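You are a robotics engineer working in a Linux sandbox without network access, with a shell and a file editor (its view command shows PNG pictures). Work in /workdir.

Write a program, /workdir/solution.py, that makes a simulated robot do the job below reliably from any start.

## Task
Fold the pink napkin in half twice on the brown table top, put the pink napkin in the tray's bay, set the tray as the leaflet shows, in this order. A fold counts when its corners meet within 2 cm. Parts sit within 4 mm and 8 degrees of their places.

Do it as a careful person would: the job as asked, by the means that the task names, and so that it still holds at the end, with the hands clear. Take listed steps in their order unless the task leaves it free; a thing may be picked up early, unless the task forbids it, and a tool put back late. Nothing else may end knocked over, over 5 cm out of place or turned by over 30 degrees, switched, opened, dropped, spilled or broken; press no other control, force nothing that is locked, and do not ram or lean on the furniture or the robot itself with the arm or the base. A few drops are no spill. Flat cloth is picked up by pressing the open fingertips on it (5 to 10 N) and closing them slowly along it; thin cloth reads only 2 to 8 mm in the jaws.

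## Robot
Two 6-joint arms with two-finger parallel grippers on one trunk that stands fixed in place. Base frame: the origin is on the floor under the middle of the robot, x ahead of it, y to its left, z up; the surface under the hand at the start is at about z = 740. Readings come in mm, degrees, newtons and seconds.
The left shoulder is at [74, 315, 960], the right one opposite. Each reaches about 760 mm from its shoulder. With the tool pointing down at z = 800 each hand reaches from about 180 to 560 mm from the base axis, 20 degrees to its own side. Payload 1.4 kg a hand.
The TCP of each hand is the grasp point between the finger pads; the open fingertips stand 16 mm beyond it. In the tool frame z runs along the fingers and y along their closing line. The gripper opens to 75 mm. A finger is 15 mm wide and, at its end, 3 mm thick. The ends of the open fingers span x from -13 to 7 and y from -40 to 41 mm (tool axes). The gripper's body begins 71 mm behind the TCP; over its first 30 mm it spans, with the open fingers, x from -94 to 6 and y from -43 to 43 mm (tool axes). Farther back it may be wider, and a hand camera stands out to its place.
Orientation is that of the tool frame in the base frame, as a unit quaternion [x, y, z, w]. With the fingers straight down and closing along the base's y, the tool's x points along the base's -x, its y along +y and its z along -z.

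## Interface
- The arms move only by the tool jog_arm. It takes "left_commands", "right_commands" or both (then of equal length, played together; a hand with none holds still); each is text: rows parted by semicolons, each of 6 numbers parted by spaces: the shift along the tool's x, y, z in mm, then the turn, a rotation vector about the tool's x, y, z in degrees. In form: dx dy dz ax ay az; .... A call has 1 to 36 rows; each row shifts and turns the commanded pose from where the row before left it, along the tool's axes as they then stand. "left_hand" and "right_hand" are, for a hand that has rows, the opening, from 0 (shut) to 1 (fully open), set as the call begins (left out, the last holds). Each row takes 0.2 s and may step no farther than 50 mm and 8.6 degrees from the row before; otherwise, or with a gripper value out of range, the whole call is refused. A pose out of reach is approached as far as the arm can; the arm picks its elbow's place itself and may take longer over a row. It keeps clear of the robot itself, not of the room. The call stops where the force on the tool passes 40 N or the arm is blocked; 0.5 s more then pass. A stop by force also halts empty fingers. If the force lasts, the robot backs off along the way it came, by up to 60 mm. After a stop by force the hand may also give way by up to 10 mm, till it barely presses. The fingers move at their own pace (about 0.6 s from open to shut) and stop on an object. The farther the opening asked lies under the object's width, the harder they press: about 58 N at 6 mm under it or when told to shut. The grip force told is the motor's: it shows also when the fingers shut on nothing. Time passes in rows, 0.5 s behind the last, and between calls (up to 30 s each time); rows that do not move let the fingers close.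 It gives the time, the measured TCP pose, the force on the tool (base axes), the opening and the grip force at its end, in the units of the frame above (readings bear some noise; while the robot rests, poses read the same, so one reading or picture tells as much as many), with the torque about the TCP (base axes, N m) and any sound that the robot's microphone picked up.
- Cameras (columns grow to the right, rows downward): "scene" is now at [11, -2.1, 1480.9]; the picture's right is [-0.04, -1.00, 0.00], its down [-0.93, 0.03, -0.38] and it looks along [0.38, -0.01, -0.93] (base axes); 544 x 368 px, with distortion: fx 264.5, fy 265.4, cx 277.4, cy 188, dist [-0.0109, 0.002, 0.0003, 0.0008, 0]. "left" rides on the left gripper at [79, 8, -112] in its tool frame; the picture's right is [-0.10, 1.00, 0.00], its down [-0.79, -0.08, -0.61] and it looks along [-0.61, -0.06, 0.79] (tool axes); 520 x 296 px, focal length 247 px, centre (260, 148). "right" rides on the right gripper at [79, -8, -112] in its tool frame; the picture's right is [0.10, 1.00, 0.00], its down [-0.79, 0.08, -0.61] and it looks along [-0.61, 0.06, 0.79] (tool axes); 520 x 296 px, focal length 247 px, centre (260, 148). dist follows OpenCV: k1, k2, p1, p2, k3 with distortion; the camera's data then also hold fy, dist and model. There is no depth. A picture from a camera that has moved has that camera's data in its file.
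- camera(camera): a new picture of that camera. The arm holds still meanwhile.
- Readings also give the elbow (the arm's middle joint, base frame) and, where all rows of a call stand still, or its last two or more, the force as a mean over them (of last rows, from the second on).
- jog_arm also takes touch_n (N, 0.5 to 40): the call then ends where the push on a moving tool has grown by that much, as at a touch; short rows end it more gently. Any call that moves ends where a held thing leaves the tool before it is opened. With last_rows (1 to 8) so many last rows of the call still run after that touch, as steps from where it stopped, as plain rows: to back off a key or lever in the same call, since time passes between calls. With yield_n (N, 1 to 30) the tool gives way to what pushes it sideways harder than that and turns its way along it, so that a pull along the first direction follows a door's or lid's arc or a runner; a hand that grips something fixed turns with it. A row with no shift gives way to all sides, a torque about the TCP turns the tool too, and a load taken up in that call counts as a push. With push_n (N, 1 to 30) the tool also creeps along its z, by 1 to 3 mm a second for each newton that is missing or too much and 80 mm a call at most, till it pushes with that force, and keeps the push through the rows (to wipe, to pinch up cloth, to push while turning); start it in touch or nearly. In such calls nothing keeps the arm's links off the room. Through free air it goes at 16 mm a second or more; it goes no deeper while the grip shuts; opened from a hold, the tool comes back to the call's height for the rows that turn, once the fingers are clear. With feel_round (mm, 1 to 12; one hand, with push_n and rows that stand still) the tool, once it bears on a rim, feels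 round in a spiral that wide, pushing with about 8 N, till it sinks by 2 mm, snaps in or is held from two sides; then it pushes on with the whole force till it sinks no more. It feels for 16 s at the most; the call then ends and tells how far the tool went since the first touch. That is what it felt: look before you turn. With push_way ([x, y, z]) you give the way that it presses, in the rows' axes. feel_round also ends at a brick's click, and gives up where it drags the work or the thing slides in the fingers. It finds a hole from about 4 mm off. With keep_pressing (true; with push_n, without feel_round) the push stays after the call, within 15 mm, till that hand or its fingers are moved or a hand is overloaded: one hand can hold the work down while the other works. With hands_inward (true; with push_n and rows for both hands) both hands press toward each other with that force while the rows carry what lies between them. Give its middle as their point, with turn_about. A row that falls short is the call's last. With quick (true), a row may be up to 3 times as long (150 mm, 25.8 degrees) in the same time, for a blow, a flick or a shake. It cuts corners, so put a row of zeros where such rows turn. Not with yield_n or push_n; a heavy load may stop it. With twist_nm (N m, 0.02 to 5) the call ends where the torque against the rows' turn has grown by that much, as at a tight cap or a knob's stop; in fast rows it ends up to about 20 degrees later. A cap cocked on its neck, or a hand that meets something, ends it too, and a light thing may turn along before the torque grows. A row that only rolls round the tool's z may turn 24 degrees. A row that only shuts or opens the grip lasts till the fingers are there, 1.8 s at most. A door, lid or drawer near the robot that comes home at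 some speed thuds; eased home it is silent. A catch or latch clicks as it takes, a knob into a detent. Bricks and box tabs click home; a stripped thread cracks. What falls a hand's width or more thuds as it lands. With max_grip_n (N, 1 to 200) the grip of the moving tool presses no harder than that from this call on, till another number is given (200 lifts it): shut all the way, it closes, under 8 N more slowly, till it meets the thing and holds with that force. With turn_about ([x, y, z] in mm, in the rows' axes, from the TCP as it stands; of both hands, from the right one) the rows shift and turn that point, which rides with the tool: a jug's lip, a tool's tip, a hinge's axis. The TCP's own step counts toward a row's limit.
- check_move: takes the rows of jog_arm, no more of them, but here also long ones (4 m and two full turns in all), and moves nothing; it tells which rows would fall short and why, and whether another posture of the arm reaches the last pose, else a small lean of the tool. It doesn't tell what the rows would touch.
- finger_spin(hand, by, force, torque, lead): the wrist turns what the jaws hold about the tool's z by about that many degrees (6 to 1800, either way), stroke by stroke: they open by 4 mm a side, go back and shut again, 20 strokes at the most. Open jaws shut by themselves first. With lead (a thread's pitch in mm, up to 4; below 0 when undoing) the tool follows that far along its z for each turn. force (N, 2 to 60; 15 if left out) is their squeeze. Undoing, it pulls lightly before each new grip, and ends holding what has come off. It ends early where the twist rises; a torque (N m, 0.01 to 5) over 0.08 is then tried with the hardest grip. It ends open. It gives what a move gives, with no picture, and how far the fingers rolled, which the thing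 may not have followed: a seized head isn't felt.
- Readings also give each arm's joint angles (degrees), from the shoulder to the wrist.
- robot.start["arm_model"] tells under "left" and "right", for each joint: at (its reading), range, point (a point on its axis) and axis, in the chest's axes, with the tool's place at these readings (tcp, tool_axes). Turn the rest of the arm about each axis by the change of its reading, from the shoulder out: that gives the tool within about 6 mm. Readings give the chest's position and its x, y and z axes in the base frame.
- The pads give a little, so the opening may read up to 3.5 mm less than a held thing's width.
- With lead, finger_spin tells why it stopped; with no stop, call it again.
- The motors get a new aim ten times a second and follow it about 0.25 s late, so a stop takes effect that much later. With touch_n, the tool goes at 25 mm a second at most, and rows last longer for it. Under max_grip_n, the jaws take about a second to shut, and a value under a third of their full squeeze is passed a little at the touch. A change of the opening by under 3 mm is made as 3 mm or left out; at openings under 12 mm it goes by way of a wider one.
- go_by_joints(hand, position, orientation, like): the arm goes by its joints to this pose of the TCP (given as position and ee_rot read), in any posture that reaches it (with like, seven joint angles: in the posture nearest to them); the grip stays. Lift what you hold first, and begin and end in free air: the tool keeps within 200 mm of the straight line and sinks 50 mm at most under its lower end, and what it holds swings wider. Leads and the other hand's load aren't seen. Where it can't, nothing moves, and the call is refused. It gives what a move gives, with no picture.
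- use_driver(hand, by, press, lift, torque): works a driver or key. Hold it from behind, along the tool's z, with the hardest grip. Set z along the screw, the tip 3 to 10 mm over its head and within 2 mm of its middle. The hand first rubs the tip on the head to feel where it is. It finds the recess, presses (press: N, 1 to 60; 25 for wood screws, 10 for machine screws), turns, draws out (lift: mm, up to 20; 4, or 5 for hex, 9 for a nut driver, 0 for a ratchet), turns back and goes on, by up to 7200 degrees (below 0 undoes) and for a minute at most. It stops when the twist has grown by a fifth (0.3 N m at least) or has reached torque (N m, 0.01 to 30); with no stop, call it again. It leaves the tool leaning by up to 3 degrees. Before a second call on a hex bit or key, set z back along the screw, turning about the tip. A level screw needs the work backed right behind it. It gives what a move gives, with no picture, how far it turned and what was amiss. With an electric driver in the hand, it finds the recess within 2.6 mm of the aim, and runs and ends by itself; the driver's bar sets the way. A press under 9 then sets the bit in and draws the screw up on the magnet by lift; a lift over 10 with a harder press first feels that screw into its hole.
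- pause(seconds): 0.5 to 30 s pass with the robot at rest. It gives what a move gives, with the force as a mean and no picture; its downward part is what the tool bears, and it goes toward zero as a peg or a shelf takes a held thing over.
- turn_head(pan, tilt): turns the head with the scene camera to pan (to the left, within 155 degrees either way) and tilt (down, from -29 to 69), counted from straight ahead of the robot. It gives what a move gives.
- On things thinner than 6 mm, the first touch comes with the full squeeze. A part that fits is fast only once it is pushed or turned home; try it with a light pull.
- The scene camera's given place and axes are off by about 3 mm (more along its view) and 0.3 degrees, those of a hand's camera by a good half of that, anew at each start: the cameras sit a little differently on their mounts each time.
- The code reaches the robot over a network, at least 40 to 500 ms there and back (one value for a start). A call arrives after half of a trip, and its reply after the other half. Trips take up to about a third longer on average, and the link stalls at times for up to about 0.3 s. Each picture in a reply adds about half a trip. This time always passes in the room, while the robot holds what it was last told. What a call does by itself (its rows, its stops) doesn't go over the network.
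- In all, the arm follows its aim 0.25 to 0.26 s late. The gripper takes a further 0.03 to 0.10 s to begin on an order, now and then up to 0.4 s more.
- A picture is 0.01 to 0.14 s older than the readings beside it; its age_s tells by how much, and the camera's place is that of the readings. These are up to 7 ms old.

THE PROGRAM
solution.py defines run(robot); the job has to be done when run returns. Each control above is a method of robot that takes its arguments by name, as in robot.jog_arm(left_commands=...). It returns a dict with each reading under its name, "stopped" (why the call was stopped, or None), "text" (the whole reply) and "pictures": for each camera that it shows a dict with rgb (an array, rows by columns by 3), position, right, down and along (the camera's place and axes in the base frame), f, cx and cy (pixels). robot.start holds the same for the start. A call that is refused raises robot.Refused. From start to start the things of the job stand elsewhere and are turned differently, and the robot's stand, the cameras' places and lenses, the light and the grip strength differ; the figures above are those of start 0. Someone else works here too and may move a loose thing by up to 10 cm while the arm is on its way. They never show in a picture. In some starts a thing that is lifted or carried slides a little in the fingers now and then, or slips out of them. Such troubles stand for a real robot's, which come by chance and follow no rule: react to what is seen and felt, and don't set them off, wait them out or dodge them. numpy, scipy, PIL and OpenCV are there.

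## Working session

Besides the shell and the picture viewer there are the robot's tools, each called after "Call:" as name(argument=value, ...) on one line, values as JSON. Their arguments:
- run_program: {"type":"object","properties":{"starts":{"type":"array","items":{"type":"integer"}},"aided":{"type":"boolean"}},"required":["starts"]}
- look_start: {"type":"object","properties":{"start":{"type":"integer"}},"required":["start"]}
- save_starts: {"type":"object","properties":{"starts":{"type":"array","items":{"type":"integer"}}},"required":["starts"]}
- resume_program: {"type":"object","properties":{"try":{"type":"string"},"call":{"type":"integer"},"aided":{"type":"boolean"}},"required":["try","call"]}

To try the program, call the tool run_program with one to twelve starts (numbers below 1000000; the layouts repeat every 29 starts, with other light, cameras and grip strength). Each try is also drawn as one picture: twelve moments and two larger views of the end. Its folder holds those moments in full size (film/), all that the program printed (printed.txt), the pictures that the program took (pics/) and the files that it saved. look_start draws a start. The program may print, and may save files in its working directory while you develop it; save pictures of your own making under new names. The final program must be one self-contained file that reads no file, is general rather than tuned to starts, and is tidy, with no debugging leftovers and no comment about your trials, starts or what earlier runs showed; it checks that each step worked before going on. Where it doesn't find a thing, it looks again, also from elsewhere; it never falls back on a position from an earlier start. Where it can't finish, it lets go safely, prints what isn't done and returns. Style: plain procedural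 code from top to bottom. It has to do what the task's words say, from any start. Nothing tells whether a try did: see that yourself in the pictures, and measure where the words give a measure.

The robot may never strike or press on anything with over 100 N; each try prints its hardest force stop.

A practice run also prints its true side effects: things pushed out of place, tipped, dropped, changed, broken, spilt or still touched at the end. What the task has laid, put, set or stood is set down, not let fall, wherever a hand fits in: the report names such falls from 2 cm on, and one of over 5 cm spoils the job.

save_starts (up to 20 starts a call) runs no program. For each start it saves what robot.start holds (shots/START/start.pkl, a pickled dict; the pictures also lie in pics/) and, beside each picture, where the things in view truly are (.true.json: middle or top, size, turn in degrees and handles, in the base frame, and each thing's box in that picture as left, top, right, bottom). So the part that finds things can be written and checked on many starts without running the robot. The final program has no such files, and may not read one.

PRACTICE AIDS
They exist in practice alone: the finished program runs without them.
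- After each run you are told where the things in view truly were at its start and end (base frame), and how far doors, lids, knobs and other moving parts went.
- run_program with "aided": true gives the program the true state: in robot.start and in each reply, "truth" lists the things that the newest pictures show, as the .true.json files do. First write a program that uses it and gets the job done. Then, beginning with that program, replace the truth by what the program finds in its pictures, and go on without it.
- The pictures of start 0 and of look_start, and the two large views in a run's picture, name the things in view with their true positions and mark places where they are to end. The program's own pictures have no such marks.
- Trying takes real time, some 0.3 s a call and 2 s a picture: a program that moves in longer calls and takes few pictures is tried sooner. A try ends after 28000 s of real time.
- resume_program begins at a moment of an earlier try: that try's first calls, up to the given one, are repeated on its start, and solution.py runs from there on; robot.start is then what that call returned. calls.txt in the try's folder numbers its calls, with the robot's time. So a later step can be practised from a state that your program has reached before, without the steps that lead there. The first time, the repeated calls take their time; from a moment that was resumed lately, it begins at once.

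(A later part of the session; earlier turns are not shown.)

```bash
cd /workdir/dev; wc -l src/*; cat build.sh exp.sh; cat src/10_core.py
```

```text
  296 src/10_core.py
  207 src/20_plan.py
  195 src/30_vision.py
  123 src/34_find.py
  110 src/36_things.py
  192 src/38_survey.py
  456 src/40_napkin.py
  435 src/50_parts.py
  102 src/60_main.py
 2116 total
#!/bin/bash
# build.sh            -> final
# [CK="glob of checkpoints"] build.sh dev [exp]  -> with the logging wrapper (and an experiment)
cd /workdir/dev
cat src/*.py > lib.py
if [ "$1" = dev ]; then shift
  { cat lib.py; echo "CK=["; if [ -n "$CK" ]; then (cd ../runs; for f in $CK; do echo "'$(base64 -w0 $f)',"; done); fi; echo "]"; cat devwrap.py "$@"; } > ../solution.py
else grep -v '# DEV$' lib.py > ../solution.py; fi
python3 -m py_compile ../solution.py
#!/bin/bash
# exp.sh "ck glob" script "python lines"
cd /workdir/dev; echo "$3" > params.py; CK="$1" ./build.sh dev $2 params.py
"""Fold the napkin twice, lay it in the tray's bay, then set the tray as the leaflet shows.

Lengths are in mm and angles in degrees. A pose is a 4 x 4 matrix in the base frame.
"""
from itertools import product
from types import SimpleNamespace as Record

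import cv2
import numpy as np
from numpy.linalg import inv, norm
from scipy.ndimage import gaussian_filter1d, map_coordinates, maximum_filter1d
from scipy.optimize import least_squares
from scipy.spatial.transform import Rotation

TABLE = 740.0
SIDE = {'left': 1, 'right': -1}
OTHER = {'left': 'right', 'right': 'left'}
X, Y, Z = 0, 1, 2
UP = np.array([0.0, 0.0, 1.0])
JAWS = 75.0
FINGERTIP = np.array([0.0, 0.0, 16.0])
CAMERA = np.array([79.0, 0.0, -112.0])
JOINT_STIFFNESS = np.array([1.4, 1.4, 1.4, 0.19, 0.19, 0.19])  # N m a degree
JOINT_RANGE = np.array([[-148, 173], [-88, 118], [22, 175], [-88, 88], [2, 178], [-118, 118]])

ARM = {}
WORLD = Record(things=[], wood={}, bay_top=20.0, surveyed=False)


class Mishap(Exception):
    """A step has gone wrong."""


class Crowded(Mishap):
    """A step cannot be planned for lack of room."""


# ---------------------------------------------------------------- poses

def shift(by):
    by = np.asarray(by, float)
    pose = np.zeros(by.shape[:-1] + (4, 4)) + np.eye(4)
    pose[..., :3, 3] = by
    return pose


def turn(axis, angle):
    angle = np.radians(angle)
    i, j = (axis + 1) % 3, (axis + 2) % 3
    pose = np.zeros(np.shape(angle) + (4, 4)) + np.eye(4)
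    pose[..., i, i] = pose[..., j, j] = np.cos(angle)
    pose[..., j, i] = np.sin(angle)
    pose[..., i, j] = -np.sin(angle)
    return pose


def step_pose(step):
    """The pose of a shift and a rotation vector."""
    pose = shift(step[..., :3])
    pose[..., :3, :3] = Rotation.from_rotvec(np.radians(step[..., 3:])).as_matrix()
    return pose


def pose_step(pose):
    return np.r_[pose[:3, 3], np.degrees(Rotation.from_matrix(pose[:3, :3]).as_rotvec())]


def tool_pose(point, yaw, pitch, roll=0.0):
    """Fingers down, then swung forward by pitch toward the heading yaw."""
    return shift(point) @ turn(Z, yaw) @ turn(Y, 180 - np.asarray(pitch)) @ turn(Z, roll)


def place_of(pose):
    return pose[..., :3, 3]


def carried(pose, points):
    return points @ np.swapaxes(pose[..., :3, :3], -1, -2) + pose[..., None, :3, 3]


def raised(pose, height):
    return shift(height * UP) @ pose


def heading(vector):
    return np.degrees(np.arctan2(vector[..., 1], vector[..., 0]))


def level(angle):
    angle = np.radians(angle)
    return np.stack([np.cos(angle), np.sin(angle), 0 * angle], -1)


def unit(vector):
    return vector / (norm(vector, axis=-1, keepdims=True) + 1e-9)


def line(start, end, pace=28.0, count=None):
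    """Poses from start (left out) to end, pace mm or a fifth as many degrees apart."""
    step = pose_step(inv(start) @ end)
    count = count or int(max(norm(step[:3]), 5 * norm(step[3:])) / pace) + 1
    return start @ step_pose(np.outer(np.arange(1, count + 1) / count, step))


def lines(poses, pace=28.0):
    return np.concatenate([line(a, b, pace) for a, b in zip(poses, poses[1:])])


# ---------------------------------------------------------------- kinematics

def root(hand):
    return np.array([60.0, 300.0 * SIDE[hand], 960.0])


def chain(hand, joints):
    """Poses of elbow, wrist, knuckle and tool."""
    side, q = SIDE[hand], np.moveaxis(joints, -1, 0)
    shoulder = shift(root(hand)) @ turn(Z, -side * q[0]) @ shift([20, 0, 0])
    elbow = shoulder @ turn(Y, q[1]) @ shift([0, 0, 264])
    wrist = elbow @ turn(Y, q[2] - 90) @ shift([245, 0, 60])
    knuckle = wrist @ turn(Y, q[3]) @ shift([74, 0, 0])
    flange = knuckle @ turn(Z, side * (q[4] - 90)) @ turn(X, -side * q[5])
    return elbow, wrist, knuckle, flange @ shift([166.3, 0, -44]) @ turn(Y, 90)


def joints_for(hand, pose):
    """Joint angles of a tool pose; out of reach, the elbow's angle leaves its range."""
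    side = SIDE[hand]
    knuckle = place_of(pose @ shift([-44, 0, -166.3])) - root(hand)
    yaw = heading(knuckle)
    flange = turn(Z, -yaw) @ pose @ turn(Y, -90)
    swing = np.degrees(np.arcsin(np.clip(flange[..., 1, 0], -1, 1)))
    dip = np.arctan2(-flange[..., 2, 0], flange[..., 0, 0])
    roll = np.degrees(np.arctan2(-flange[..., 1, 2], flange[..., 1, 1]))
    out = norm(knuckle[..., :2], axis=-1) - 20 - 74 * np.cos(dip)
    up = knuckle[..., 2] + 74 * np.sin(dip)
    upper, fore, span = 264.0, np.hypot(245, 60), np.hypot(out, up)
    lift = np.arccos(np.clip((upper ** 2 + span ** 2 - fore ** 2) / (2 * upper * span), -1, 1))
    bend = np.arccos(np.clip((span ** 2 - upper ** 2 - fore ** 2) / (2 * upper * fore), -1, 1))
    shoulder = np.degrees(np.arctan2(out, up) - lift)
    elbow = np.degrees(bend + np.arctan2(60, 245))
    wrist = np.degrees(dip) - shoulder - elbow + 90
    return np.stack([-side * yaw, shoulder, elbow, wrist, 90 + side * swing, -side * roll], -1)


def motor_angles(hand, pose):
    """What the motors read when the tool truly has this pose."""
    errors = ARM[hand].errors
    return joints_for(hand, shift(-errors[6:9]) @ pose) - errors[:6]


def true_pose(hand, joints, errors):
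    return shift(errors[6:9]) @ chain(hand, joints + errors[:6])[-1]


def leeway(hand, pose):
    """The least angle that a joint has left to its limit."""
    joints = motor_angles(hand, pose)
    return np.minimum(joints - JOINT_RANGE[:, 0], JOINT_RANGE[:, 1] - joints).min(-1)


def bearing(hand, point):
    return heading(np.asarray(point) - root(hand))


def tool(hand):
    return true_pose(hand, ARM[hand].joints, ARM[hand].errors)


# ---------------------------------------------------------------- motion

def start_arms(reply):
    """errors: joint offsets, shift of the arm's root and shift of its camera on the mount.

    goal is the pose last wanted, and aim the pose commanded for it. The joints trail that by sag,
    and by play against their way. push is the force that the hand is to exert.
    """
    for hand in SIDE:
        ARM[hand] = Record(errors=np.zeros(12), sag=np.zeros(6), way=np.zeros(6), push=np.zeros(3),
                           load=None, play=np.array([0.25, 0.7, 0.5, 0.45, 0.45, 0.3]))
    take_readings(reply)
    for hand, arm in ARM.items():
        arm.aim = arm.goal = chain(hand, arm.joints)[-1]


def take_readings(reply):
    for hand, arm in ARM.items():
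        pose = shift(reply[hand + '_position'])
        pose[:3, :3] = Rotation.from_quat(reply[hand + '_ee_rot']).as_matrix()
        arm.joints = joints_for(hand, pose)
        arm.width = reply[hand + '_gripper_width']
        arm.squeeze = reply[hand + '_grasp_force']
        arm.force = np.array(reply[hand + '_ft_force'])
    return reply


def jog(rows, **options):
    for hand, steps in rows.items():
        options[hand + '_commands'] = ';'.join(' '.join('%.3f' % v for v in row) for row in steps)
    return take_readings(WORLD.robot.jog_arm(**options))


def lead_for(hand, joints, force):
    """How far the soft joints must be led for the load's foot or the fingertips to push with this force."""
    end = ARM[hand].load.pose if ARM[hand].load else shift(FINGERTIP)
    places = place_of(chain(hand, joints + 0.01 * np.eye(7, 6))[-1] @ end)
    return (places[:6] - places[6]) @ force / np.radians(10) / JOINT_STIFFNESS


def rows_for(hand, poses, onward):
    """Rows that take the tool through these poses, leading each joint by what it trails.

    The way of each joint counts from where it is or, going onward, from its last goal.
    """
    arm, rows = ARM[hand], []
    before = motor_angles(hand, arm.goal) if onward else arm.joints
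    arm.goal = poses[-1]
    for joints in motor_angles(hand, poses):
        arm.way = np.where(abs(joints - before) > 0.03, np.sign(joints - before), arm.way)
        lead = arm.sag + arm.play * arm.way + lead_for(hand, joints, arm.push)
        step = pose_step(inv(arm.aim) @ chain(hand, joints + lead)[-1])
        step = (step / max(1, norm(step[:3]) / 49, norm(step[3:]) / 8.4)).round(3)
        arm.aim = arm.aim @ step_pose(step)
        rows.append(step)
        before = joints
    return rows


def follow(paths, free=True, onward=False, **options):
    """Play a path for each hand. In free air, learn how far the joints trail."""
    count = max(len(path) for path in paths.values()) + 1
    paths = {hand: np.array(path)[np.minimum(np.arange(count), len(path) - 1)]
             for hand, path in paths.items()}
    for part in np.array_split(np.arange(count), (count + 35) // 36):
        reply = jog({hand: rows_for(hand, path[part], onward) for hand, path in paths.items()}, **options)
        short = 'out of reach' in reply['text']
        for hand in paths:
            arm = ARM[hand]
            if reply['stopped']:
                arm.aim = chain(hand, arm.joints)[-1]
            elif short:
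                dbg('SHORT', [l for l in reply['text'].split('\n') if 'out of reach' in l])  # DEV
                renew_aim(hand)
        for arm in ARM.values():
            if arm.load and not holds_load(arm):
                raise Mishap('the %s has slipped out' % arm.load.kind)
        if reply['stopped'] and (free or 'left the tool' in reply['stopped']):
            raise Mishap(reply['stopped'])
        if reply['stopped'] or short:
            return False
    for hand, path in paths.items():
        arm = ARM[hand]
        miss = np.clip(motor_angles(hand, path[-1]) - arm.joints, -2, 2) * free
        arm.sag = np.clip(arm.sag + 0.8 * miss, -5, 5)
        arm.play = np.clip(arm.play + 0.2 * np.clip(miss, -0.5, 0.5) * arm.way, 0.1, 1.3)
    return True


def holds_load(arm):
    return arm.width > max(1.5, 0.4 * arm.load.width)


def settle(goals, within=1.0):
    """Correct the hands until they read their goals."""
    for _ in range(4):
        misses = {hand: pose_step(inv(goal) @ tool(hand)) for hand, goal in goals.items()}
        off = {hand: [goals[hand]] for hand, miss in misses.items()
               if max(norm(miss[:3]), 2.5 * norm(miss[3:])) > within}
        if not off or not follow(off):
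            return


def glide(hand, goal, pace=28.0, within=None, **options):
    """Go straight to a pose."""
    done = follow({hand: line(tool(hand), goal, pace)}, **options)
    if done and within:
        settle({hand: goal}, within)
    return done


def open_to(hand, width, rows=3, **options):
    jog({hand: np.zeros((rows, 6))}, **{hand + '_hand': float(np.clip(width / JAWS, 0, 1))}, **options)


def renew_aim(hand):
    """Calls that press or stop change the commanded pose; set it anew, in free air."""
    arm = ARM[hand]
    aim = chain(hand, arm.joints)[-1]
    try:
        take_readings(WORLD.robot.go_by_joints(
            hand=hand, position=place_of(aim).tolist(), like=np.insert(arm.joints, 2, 0).tolist(),
            orientation=Rotation.from_matrix(aim[:3, :3]).as_quat().tolist()))
    except WORLD.robot.Refused:
        return
    arm.aim, arm.sag = aim, np.zeros(6)
```

```bash
cd /workdir/dev; cat src/40_napkin.py
```

```text
# ---------------------------------------------------------------- the napkin: what all steps share

NAPKIN = 324.0
PINCH_WIDTH = 50.0
FLAP = 48.0


def flat_pose(point, yaw):
    return shift([point[0], point[1], TABLE]) @ turn(Z, yaw)


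def napkin_outline():
    """Points on the napkin's outline, as far as the head camera sees it."""
    view = look('scene')
    return on_plane(view, napkin_edge(view), TABLE + 2)


def find_napkin():
    for _ in range(3):
        park_both()
        outline = napkin_outline()
        if len(outline) > 60:
            return outline
    raise Mishap('the napkin is not to be seen')


def expect_napkin(outline):
    """Make sure that the napkin still lies within this outline."""
    gaps = norm(napkin_outline()[:, None] - outline, axis=-1).min(1)
    dbg('still', len(gaps), np.percentile(gaps, 75) if len(gaps) else -1)  # DEV
    if len(gaps) > 30 and np.percentile(gaps, 75) > 10:
        raise Mishap('the napkin has been moved')


def edge_at(points, axis, way, low=-999, high=999):
    """Where an outline ends along an axis, going this way, between two values of the other axis."""
    reach = way * points[(points[:, 1 - axis] > low) & (points[:, 1 - axis] < high), axis]
    return way * np.median(reach[reach > np.percentile(reach, 97) - 14]) if len(reach) > 3 else np.nan


def sure(*measures):
    if np.isnan(measures).any():
        raise Mishap('an edge of the napkin is not to be seen')
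    return measures


def napkin_frame(outline):
    """The level pose in the middle of the near edge, with the napkin's depth and width."""
    frame = flat_pose(outline.mean(0), (cv2.minAreaRect(outline[:, :2].astype(np.float32))[2] + 45) % 90 - 45)
    for _ in range(2):
        local = carried(inv(frame), outline)
        right, left = (edge_at(local, Y, way) for way in (-1, 1))
        inner = (right + left) / 2
        nears = sure(edge_at(local, X, -1, right, inner), edge_at(local, X, -1, inner, left))
        skew = np.degrees(2 * (nears[0] - nears[1]) / (left - right))
        frame = frame @ shift([np.mean(nears), inner, 0]) @ turn(Z, skew)
    return frame, edge_at(carried(inv(frame), outline), X, 1), left - right


def tip_pose(point, yaw, pitch):
    """The tool pose whose fingertips touch down at this point."""
    pose = tool_pose(point, yaw, pitch)
    lean = (UP @ pose[..., :3, :3])[..., :1]
    return pose @ shift(np.array([1.5, 0, 0]) - FINGERTIP + np.clip(lean / 0.1, -1, 1) * [7.5, 0, 0])


def fingertips(hand):
    return place_of(tool(hand) @ shift(FINGERTIP - [1.5, 0, 0]))


def leaning(pose, toward, angle):
    """The pose with the hand leant over toward a heading, about its fingertips."""
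    tip = shift(place_of(pose @ shift(FINGERTIP))) @ turn(Z, toward)
    return tip @ turn(Y, angle) @ inv(tip) @ pose


def eased(hand, path):
    """The path with the hand leant toward its shoulder wherever the joints need that."""
    tilts, back = np.arange(0, 56, 4), bearing(hand, place_of(path)) + 180
    slack = np.minimum(leeway(hand, leaning(path, back, tilts[:, None])), 8)
    need = gaussian_filter1d(maximum_filter1d(tilts[slack.argmax(0)], 7).astype(float), 1.3)
    return leaning(path, back, need)


def room_for_both(paths, width=12):
    return min(clearance(hand, paths[hand][::2], width, table=20, other=paths[OTHER[hand]][::2]).min()
               for hand in SIDE)


def room_on_table(frame, low, high):
    """How far a patch keeps from the table's edge and from all that stands on the table."""
    points = carried(frame, np.array(list(product(*np.linspace(low, high, 12).T, [8]))))
    gaps = [gap_to_edge(points), gap_to_fittings(points)]
    return np.min(gaps + [gap_to_thing(thing, points) for thing in WORLD.things])


def approach(hand, pose, width, height=25):
    reach_for(hand, raised(pose, height), 1.5, max_grip_n=200, **{hand + '_hand': width / JAWS})


def lift_off(hands, height=22):
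    for hand in hands:
        ARM[hand].push = np.zeros(3)
    follow({hand: line(tool(hand), raised(tool(hand), height), count=5) for hand in hands}, free=False)
    for hand in hands:
        renew_aim(hand)


def holds_cloth(hand):
    return 1.0 < ARM[hand].width < 14


def expect_cloth(*hands):
    if not all(map(holds_cloth, hands)):
        raise Mishap('the fingers have missed the napkin')


def draw_off(width, ways):
    """Open the fingers to this width and take them off the cloth by way of these shifts."""
    jog({hand: np.zeros((3, 6)) for hand in ways}, **{hand + '_hand': width / JAWS for hand in ways})
    follow({hand: lines([ARM[hand].goal] + [shift(by) @ ARM[hand].goal for by in way], 7)
            for hand, way in ways.items()})


# ---------------------------------------------------------------- turning it over, and the first fold

def pinch(grips, force):
    """Press the open fingertips on the cloth and close them along it."""
    follow({hand: line(tool(hand), raised(grip, 8), count=4) for hand, grip in grips.items()})
    follow({hand: line(raised(grip, 8), raised(grip, -2), count=4) for hand, grip in grips.items()}, free=False)
    for hand in grips:
        ARM[hand].push = -force * UP
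    follow({hand: [raised(grip, -2)] for hand, grip in grips.items()}, free=False)
    jog({hand: np.zeros((14, 6)) for hand in grips}, push_n=force, **{hand + '_hand': 0.0 for hand in grips})
    lift_off(grips, 12)
    r4('pinched')  # DEV


def pinch_with_both(grips):
    """A hand that misses tries again with another opening, while the other one keeps its hold."""
    pinch(grips, 7)
    for width, inward in ((60, 0), (42, 5), (68, 9)):
        missed = {hand: grip @ shift([-inward, 0, 0]) for hand, grip in grips.items() if not holds_cloth(hand)}
        for hand, grip in missed.items():
            glide(hand, raised(grip, 25), 6, within=2, **{hand + '_hand': width / JAWS})
        if missed:
            pinch(missed, 9)
    expect_cloth(*grips)


def line_across(outline, row):
    """The level pose in the middle of the line this far from the near edge, and the line's length."""
    near, _, width = napkin_frame(outline)
    local, ends = carried(inv(near), outline), []
    for side in (1, -1):
        x = edge_at(local, X, -1, *sorted(side * (width / 2 - np.array([14, 50])))) + row
        ends.append(sure(x, edge_at(local, Y, side, x - 25, x + 25), 0))
    left, right = carried(near, np.array(ends))
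    return flat_pose((left + right) / 2, heading(left - right) - 90), norm(left - right)


def lay_paths(start, end, width, keys, lean, pitches):
    """Paths that lift the napkin by a line across it and lay it down again, this line leading.

    The keys are (x from the end, height, rows) on the way.
    """
    paths = {}
    for (hand, side), pitch in zip(SIDE.items(), pitches):
        grip = tip_pose([0, side * (width / 2 - 11), 1], -90 * side, pitch)
        held = leaning(shift([0, side * max(2, 160 - width / 2), 0]) @ grip, 180, lean)
        poses = [start @ raised(grip, 12)] + [end @ shift([x, 0, height]) @ held for x, height, _ in keys]
        legs = [line(*leg, count=key[2]) for *leg, key in zip(poses, poses[1:], keys)]
        paths[hand] = np.concatenate([[start @ grip], eased(hand, np.concatenate(legs))])
    return paths


def plan_lay(start, ends, width, keys_to, leans):
    """The paths to the first of these ends that leave the hands room."""
    choices = []
    for hand, side in SIDE.items():
        pitches = np.array([0, 10, 20, 30, -6, -14, -25, -35])
        grips = start @ tip_pose(np.tile([0, side * (width / 2 - 11), 1.0], (8, 1)), -90 * side, pitches)
        room = clearance(hand, grips, PINCH_WIDTH, table=20, other=parking_pose(OTHER[hand]))
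        choices.append(pitches[(room > 7) & (leeway(hand, grips) > 4)])
    pairs = sorted(product(choices[0], choices[1][:2]), key=norm)
    for end, lean, pitches in product(ends[:8], leans, pairs):
        paths = lay_paths(start, end, width, keys_to(end), lean, pitches)
        if room_for_both(paths) > 7:
            dbg('lay', pose_step(end)[[0, 1, 5]], np.array(pitches), lean, keys_to(end)[1][0])  # DEV
            return paths
    raise Crowded('the hands have no room beside the napkin')


def lift_and_lay(outline, paths, last_rows):
    """Before the last rows the hands stop, so that the napkin hangs still."""
    for hand, path in paths.items():
        approach(hand, path[0], PINCH_WIDTH)
    expect_napkin(outline)
    pinch_with_both({hand: path[0] for hand, path in paths.items()})
    follow({hand: path[1:-last_rows] for hand, path in paths.items()})
    r4('hang')  # DEV
    follow({hand: path[-last_rows:] for hand, path in paths.items()})
    r4('laid')  # DEV


def places_to_lay(near, goal_x, low, high, rate):
    """Level poses in line with the napkin whose patch has room, the best rated first."""
    ends = [near @ shift([goal_x - near[0, 3] + x, y, 0]) @ turn(Z, yaw)
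            for x, y, yaw in product(range(-40, 81, 20), range(-8, 25, 8), (0, -heading(near[:3, 0])))]
    rooms = np.array([room_on_table(end, low, high) for end in ends])
    rated = [(rate(end) + min(room, 15), end) for end, room in zip(ends, rooms) if room > -2]
    return [end for _, end in sorted(rated, key=lambda entry: -entry[0])]


def turn_napkin_over():
    """Its corners nest best when the folds are made from its other side."""
    outline = find_napkin()
    start, width = line_across(outline, FLAP)
    hang = NAPKIN - FLAP - PINCH_WIDTH / 2
    goal_x = max(WORLD.table[0] - TABLE_HALF[0] + 22 + hang, 520)
    dbg('line', pose_step(start)[[0, 1, 5]], width)  # DEV

    def keys_to(end):
        return ((start[0, 3] - end[0, 3] + 80, hang + 45, 20), (-hang - 50, hang + 45, 10),
                (-hang - 35, hang + 10, 6), (-40, 14, 27), (0, 7, 6))

    ends = places_to_lay(start, goal_x, (-hang - 5, -width / 2), (22, width / 2),
                         lambda end: -0.2 * abs(end[0, 3] - goal_x))
    lift_and_lay(outline, plan_lay(start, ends, width, keys_to, (0, 15, 30)), 33)
    draw_off(16, {hand: ([12, 0, 3], [12, 0, 48]) for hand in SIDE})


def first_fold():
    outline = find_napkin()
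    start, width = line_across(outline, NAPKIN / 2)
    dbg('line', pose_step(start)[[0, 1, 5]], width, 'depth', napkin_frame(outline)[1])  # DEV

    def keys_to(end):
        trail = np.clip(WORLD.leaflet[0, 3] - end[0, 3] - 5, 165, 220)
        return ((start[0, 3] - end[0, 3], 185, 12), (trail, 176, 10), (0.88 * trail, 160, 5),
                (0.72 * trail, 147, 5), (0.42 * trail, 80, 9), (0, 7, 15))

    def rate(end):
        return min(hold_room(end @ shift([-10, -width / 2, 0])), 14) - 0.1 * abs(end[0, 3] - 385)

    ends = places_to_lay(start, 380, (-14, -width / 2), (NAPKIN / 2, width / 2), rate)
    lift_and_lay(outline, plan_lay(start, ends, width, keys_to, (30, 15)), 34)
    draw_off(16, {hand: ([-30, 0, 3], [-30, 0, 48]) for hand in SIDE})


# ---------------------------------------------------------------- the second fold

# Where the left hand takes the strip, from the right end of its crease, and where the right hand
# takes it, from the corners at that end: (across, along).
CREASE_HOLD, CORNER_HOLD = np.array([16.0, 36, 0]), np.array([-28.0, 22, 0])
LAST_ROWS = 14


def scoop_pose(point, yaw, lean, width, swing=0):
    """The hand on its side, with its lower fingertip at this point."""
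    pose = tool_pose(point, yaw, lean, 90) @ turn(Y, swing) @ shift([1.5, width / 2, -16])
    return raised(pose, point[2] - carried(pose, finger_points(width, -1))[:, 2].min())


def hold_poses(strip, corner=(155, 0, 0)):
    """Where the left hand scoops the crease, and where the right one goes under the end and stops."""
    return (strip @ scoop_pose(CREASE_HOLD, -20, 40, 30),
            strip @ scoop_pose([55, CORNER_HOLD[1] + 6, 0], 102, 40, 50, -15),
            strip @ scoop_pose(corner + CORNER_HOLD, 102, 40, 50, -15))


def hold_room(strip):
    crease, entry, corner = hold_poses(strip)
    left = np.array([shift(-30 * strip[:3, 0]) @ crease, crease])
    right = np.array([shift(-30 * strip[:3, 1] + 8 * UP) @ entry, corner])
    return min(clearance(hand, poses, 40, table=20, other=parking_pose(OTHER[hand])).min()
               for hand, poses in zip(SIDE, (left, right)))


def feel_table(hand, pose):
    """Touch down at a pose on the table. Gives how much higher the table seems there."""
    follow({hand: line(tool(hand), raised(pose, -10), count=8)}, free=False)
    return carried(tool(hand), finger_points(ARM[hand].width, -1))[:, 2].min() - TABLE


def slide_to(hand, goal):
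    """Slide a fingertip along the table, making up for what friction holds it back."""
    aim, path = goal, line(tool(hand), goal, 5)
    for _ in range(4):
        jammed = not follow({hand: path}, free=False)
        miss = np.minimum(place_of(goal - tool(hand)), [99, 99, 0])
        dbg('  slide', miss, ARM[hand].force)  # DEV
        if norm(miss) < 2.5:
            return
        aim = raised(goal, 1.5) if jammed else shift(np.clip(0.7 * miss, -6, 6)) @ aim
        path = [aim]


def clamp(hand, pose, width, back=0 * UP):
    """Bring the upper finger down on what lies on the lower one. Going back draws all layers taut."""
    end = shift(back) @ pose @ shift([0, 6 - width / 2, 0])
    follow({hand: line(pose, end, count=3)}, free=False, **{hand + '_hand': 12 / JAWS})
    open_to(hand, 0, 4)
    expect_cloth(hand)


def scoop(hand, pose, width, run_up, back=0.0):
    """Slide the lower finger under a crease and take it."""
    pose = raised(pose, feel_table(hand, shift(-run_up) @ pose) + 2)
    slide_to(hand, pose)
    clamp(hand, raised(pose, 1), width, back * (0.4 * UP - unit(run_up)))


def corner_of(points, near, ways):
    """The outermost corner of an outline near a point, looking these ways along x and y."""
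    close = points[norm(points[:, :2] - near[:2], axis=1) < 45]
    if len(close) < 8:
        return None
    reach = close[:, :2] @ ways
    return (close[reach > reach.max() - 3].mean(0) + [*ways, 0]) * [1, 1, 0]


def take_strip_end(outline, strip, corner):
    """The left hand lifts the crease, so that the right one gets under both layers of the end."""
    across, along = strip[:3, 0], strip[:3, 1]
    crease, entry, corner = hold_poses(strip, corner)
    approach('left', shift(-30 * across) @ crease, 30, 18)
    expect_napkin(outline)
    scoop('left', crease, 30, 30 * across)
    r4('crease')  # DEV
    held = tool('left')
    glide('left', shift(42 * UP + 12 * along + 10 * across) @ leaning(held, heading(along), 30), 8)
    start = shift(-32 * along + 8 * UP) @ entry
    approach('right', start, 50)
    follow({'right': lines([tool('right'), start, raised(entry, 3)], 7)})
    height = feel_table('right', entry) + 2
    glide('right', raised(entry, height), 6)
    follow({'right': line(tool('right'), raised(corner, height), count=16),
            'left': line(tool('left'), raised(held, 4), count=16)})
    clamp('right', raised(corner, height), 50)
    r4('corner')  # DEV


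def carry_path(hand, strip, goal):
    """An arc over the strip's middle, then a low last stretch that lays the upper half taut.

    The left hand rolls on the way, as when turning a page, as far as its wrist allows.
    """
    start, angles, yaw = fingertips(hand), np.linspace(0, np.pi, 34)[1:], heading(strip[:3, 0])
    last = 65 * strip[:3, 1] - 18 * UP
    shares = 0.35 * (1 - np.cos(angles)) + 0.3 * angles / np.pi
    points = start + np.outer(shares, goal - last - start) + np.outer(60 * np.sin(angles), UP)
    if hand == 'left':
        rolls = np.arange(-75, -44, 5)
        roll = rolls[np.minimum(leeway(hand, tool_pose(np.tile(points[-1] + 12 * UP, (7, 1)), yaw - 20, 42, rolls)), 9).argmax()]
        turned = np.clip((angles / np.pi - 0.05) / 0.85, 0, 1)
        dbg('roll', roll)  # DEV
        poses = tool_pose(points, yaw - 20, 40 + 15 * np.sin(angles), 90 + (roll - 90) * turned)
    else:
        poses = tool_pose(points, yaw + 102, 40 - 25 * shares, 90) @ turn(Y, -15)
    poses = poses @ shift([1.5, 0, 0] - FINGERTIP)
    return eased(hand, np.concatenate([poses, line(poses[-1], shift(last) @ poses[-1], count=LAST_ROWS)]))


def second_fold():
    outline = find_napkin()
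    near = napkin_frame(outline)[0]
    local = carried(inv(near), outline)
    right, left = sure(*(edge_at(local, Y, way, 40, 140) for way in (-1, 1)))
    crease, far = sure(*(edge_at(local, X, way, right + 12, right + 50) for way in (-1, 1)))
    strip = near @ shift([crease - 4, right, 0])
    across, along = strip[:3, 0], strip[:3, 1]
    corner = np.array(sure(far - crease + 4, edge_at(local, Y, -1, far - 40, far - 8) - right, 0))
    dbg('strip', pose_step(strip)[[0, 1, 5]], 'corner', corner[:2], corner_of(carried(inv(strip), outline), corner, (1, -1)), left - right, 'c', carried(inv(strip), C())[:, :2].ravel().astype(int))  # DEV
    take_strip_end(outline, strip, corner)
    holds = {hand: carried(inv(strip), fingertips(hand)[None])[0] - corner for hand in SIDE}

    # Pull the strip taut and toward the right arm.
    pull = np.clip(strip[1, 3] + NAPKIN - 110, 22, 110)
    follow({hand: lines([tool(hand), raised(tool(hand), 25), shift(35 * UP - (pull + more) * along) @ tool(hand)], 7)
            for hand, more in zip(SIDE, (0, 10))})
    expect_cloth(*SIDE)

    # Stop before the last stretch, to see the corners that are to be met.
    guess = np.array([corner[0] - 5, left - right - pull - 13, 0])
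    goals = carried(strip, guess + [[holds['left'][0] - 1, -40, 22], [holds['right'][0] + 5, 2 - holds['right'][1], 12]])
    paths = {hand: carry_path(hand, strip, goal) for hand, goal in zip(SIDE, goals)}
    follow({hand: path[:-LAST_ROWS] for hand, path in paths.items()})
    view = look('right')
    target = corner_of(carried(inv(strip), on_plane(view, napkin_edge(view), TABLE + 2)), guess, (1, 1))
    dbg('end', target, 'guess', guess[:2], 'c', carried(inv(strip), C())[:, :2].ravel().astype(int), 'holds', holds['left'][:2], holds['right'][:2])  # DEV
    change = strip[:3, :3] @ (0 * UP if target is None else target - guess)
    changes = shift(np.outer(np.minimum(np.arange(1, LAST_ROWS + 1) / 8, 1), change))
    follow({hand: changes @ path[-LAST_ROWS:] for hand, path in paths.items()})
    expect_cloth(*SIDE)
    r4('landed')  # DEV
    dbg('tips', I(fingertips('right') - C()[0]), I(fingertips('left') - C()[0]), 'miss', *[I(fingertips(h) - g - change) for h, g in zip(SIDE, goals)])  # DEV
    draw_off(14, {'left': (-32 * across + 8 * UP, -36 * across + 50 * UP)})
    r4('alone')  # DEV
    draw_off(24, {'right': (11 * UP, 50 * UP)})
    look('right')  # DEV


# ---------------------------------------------------------------- into the bay

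BAY_X = -35.0


def drag_path(grip, goal):
    """Low over the tray's wall, so that the napkin trails flat behind its crease."""
    way = unit(place_of(goal - grip) * [1, 1, 0])
    keys = [grip, shift(36 * UP + 30 * way) @ grip, shift((36 - TRAY_FLOOR) * UP - 50 * way) @ goal, goal]
    return eased('right', lines(keys, 9))


def take_crease(lean, depth, back):
    """The left hand holds the napkin down while the right one scoops its crease."""
    outline = find_napkin()
    find_tray_again(look('scene'))
    frame = flat_pose(outline.mean(0), heading(WORLD.tray[:3, 0]))
    local = carried(inv(frame), outline)
    near, far = (edge_at(local, X, way) for way in (-1, 1))
    crease = frame @ shift(sure((near + far) / 2, edge_at(local, Y, -1, near + 50, far - 50), 0))
    dbg('quarter', place_of(crease), far - near, edge_at(local, Y, 1) - edge_at(local, Y, -1), 'var', lean, depth, back)  # DEV
    anchor, grip = crease @ tip_pose([0, 114, 0], -90, 25), crease @ scoop_pose([0, depth, 0], 90, lean, 50)
    run_up = (depth + 16) * crease[:3, 1]
    approach('left', anchor, 0, 40)
    approach('right', shift(-run_up) @ grip, 50, 18)
    expect_napkin(outline)
    follow({'left': line(tool('left'), raised(anchor, 4), 6)}, free=False)
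    ARM['left'].push = -4 * UP
    follow({'left': [raised(anchor, 4)]}, free=False)
    scoop('right', grip, 50, run_up, back)
    r4('scooped')  # DEV
    look('left')  # DEV
    lift_off(['left'], 50)
    return crease


def put_napkin_in_bay():
    crease = take_crease(52, *VAR()[0])  # DEV
    follow({'right': lines([tool('right'), shift(30 * UP - 25 * crease[:3, 1]) @ tool('right'), shift(-45 * crease[:3, 1] + 3 * UP) @ tool('right')], 7)})  # DEV
    r4('dry')  # DEV
    draw_off(16, {'right': (-28 * crease[:3, 1] + 8 * UP, -30 * crease[:3, 1] + 60 * UP)})  # DEV
    r4('dryoff')  # DEV
    depth, back = VAR()[1]
    crease = take_crease(40, depth, back)
    goal = WORLD.tray @ shift([BAY_X, -85, TRAY_FLOOR + 3]) @ scoop_pose([0, depth - back, 0], 90, 40, 50) @ shift([0, -19, 0])
    follow({'right': drag_path(tool('right'), goal)})
    r4('there')  # DEV
    open_to('right', 16)
    away, there = -crease[:3, 1], ARM['right'].goal
    follow({'right': eased('right', lines([there, shift(24 * away + 8 * UP) @ there, shift(30 * away + 60 * UP) @ there], 6))})
    WORLD.bay_top = 36.0
```

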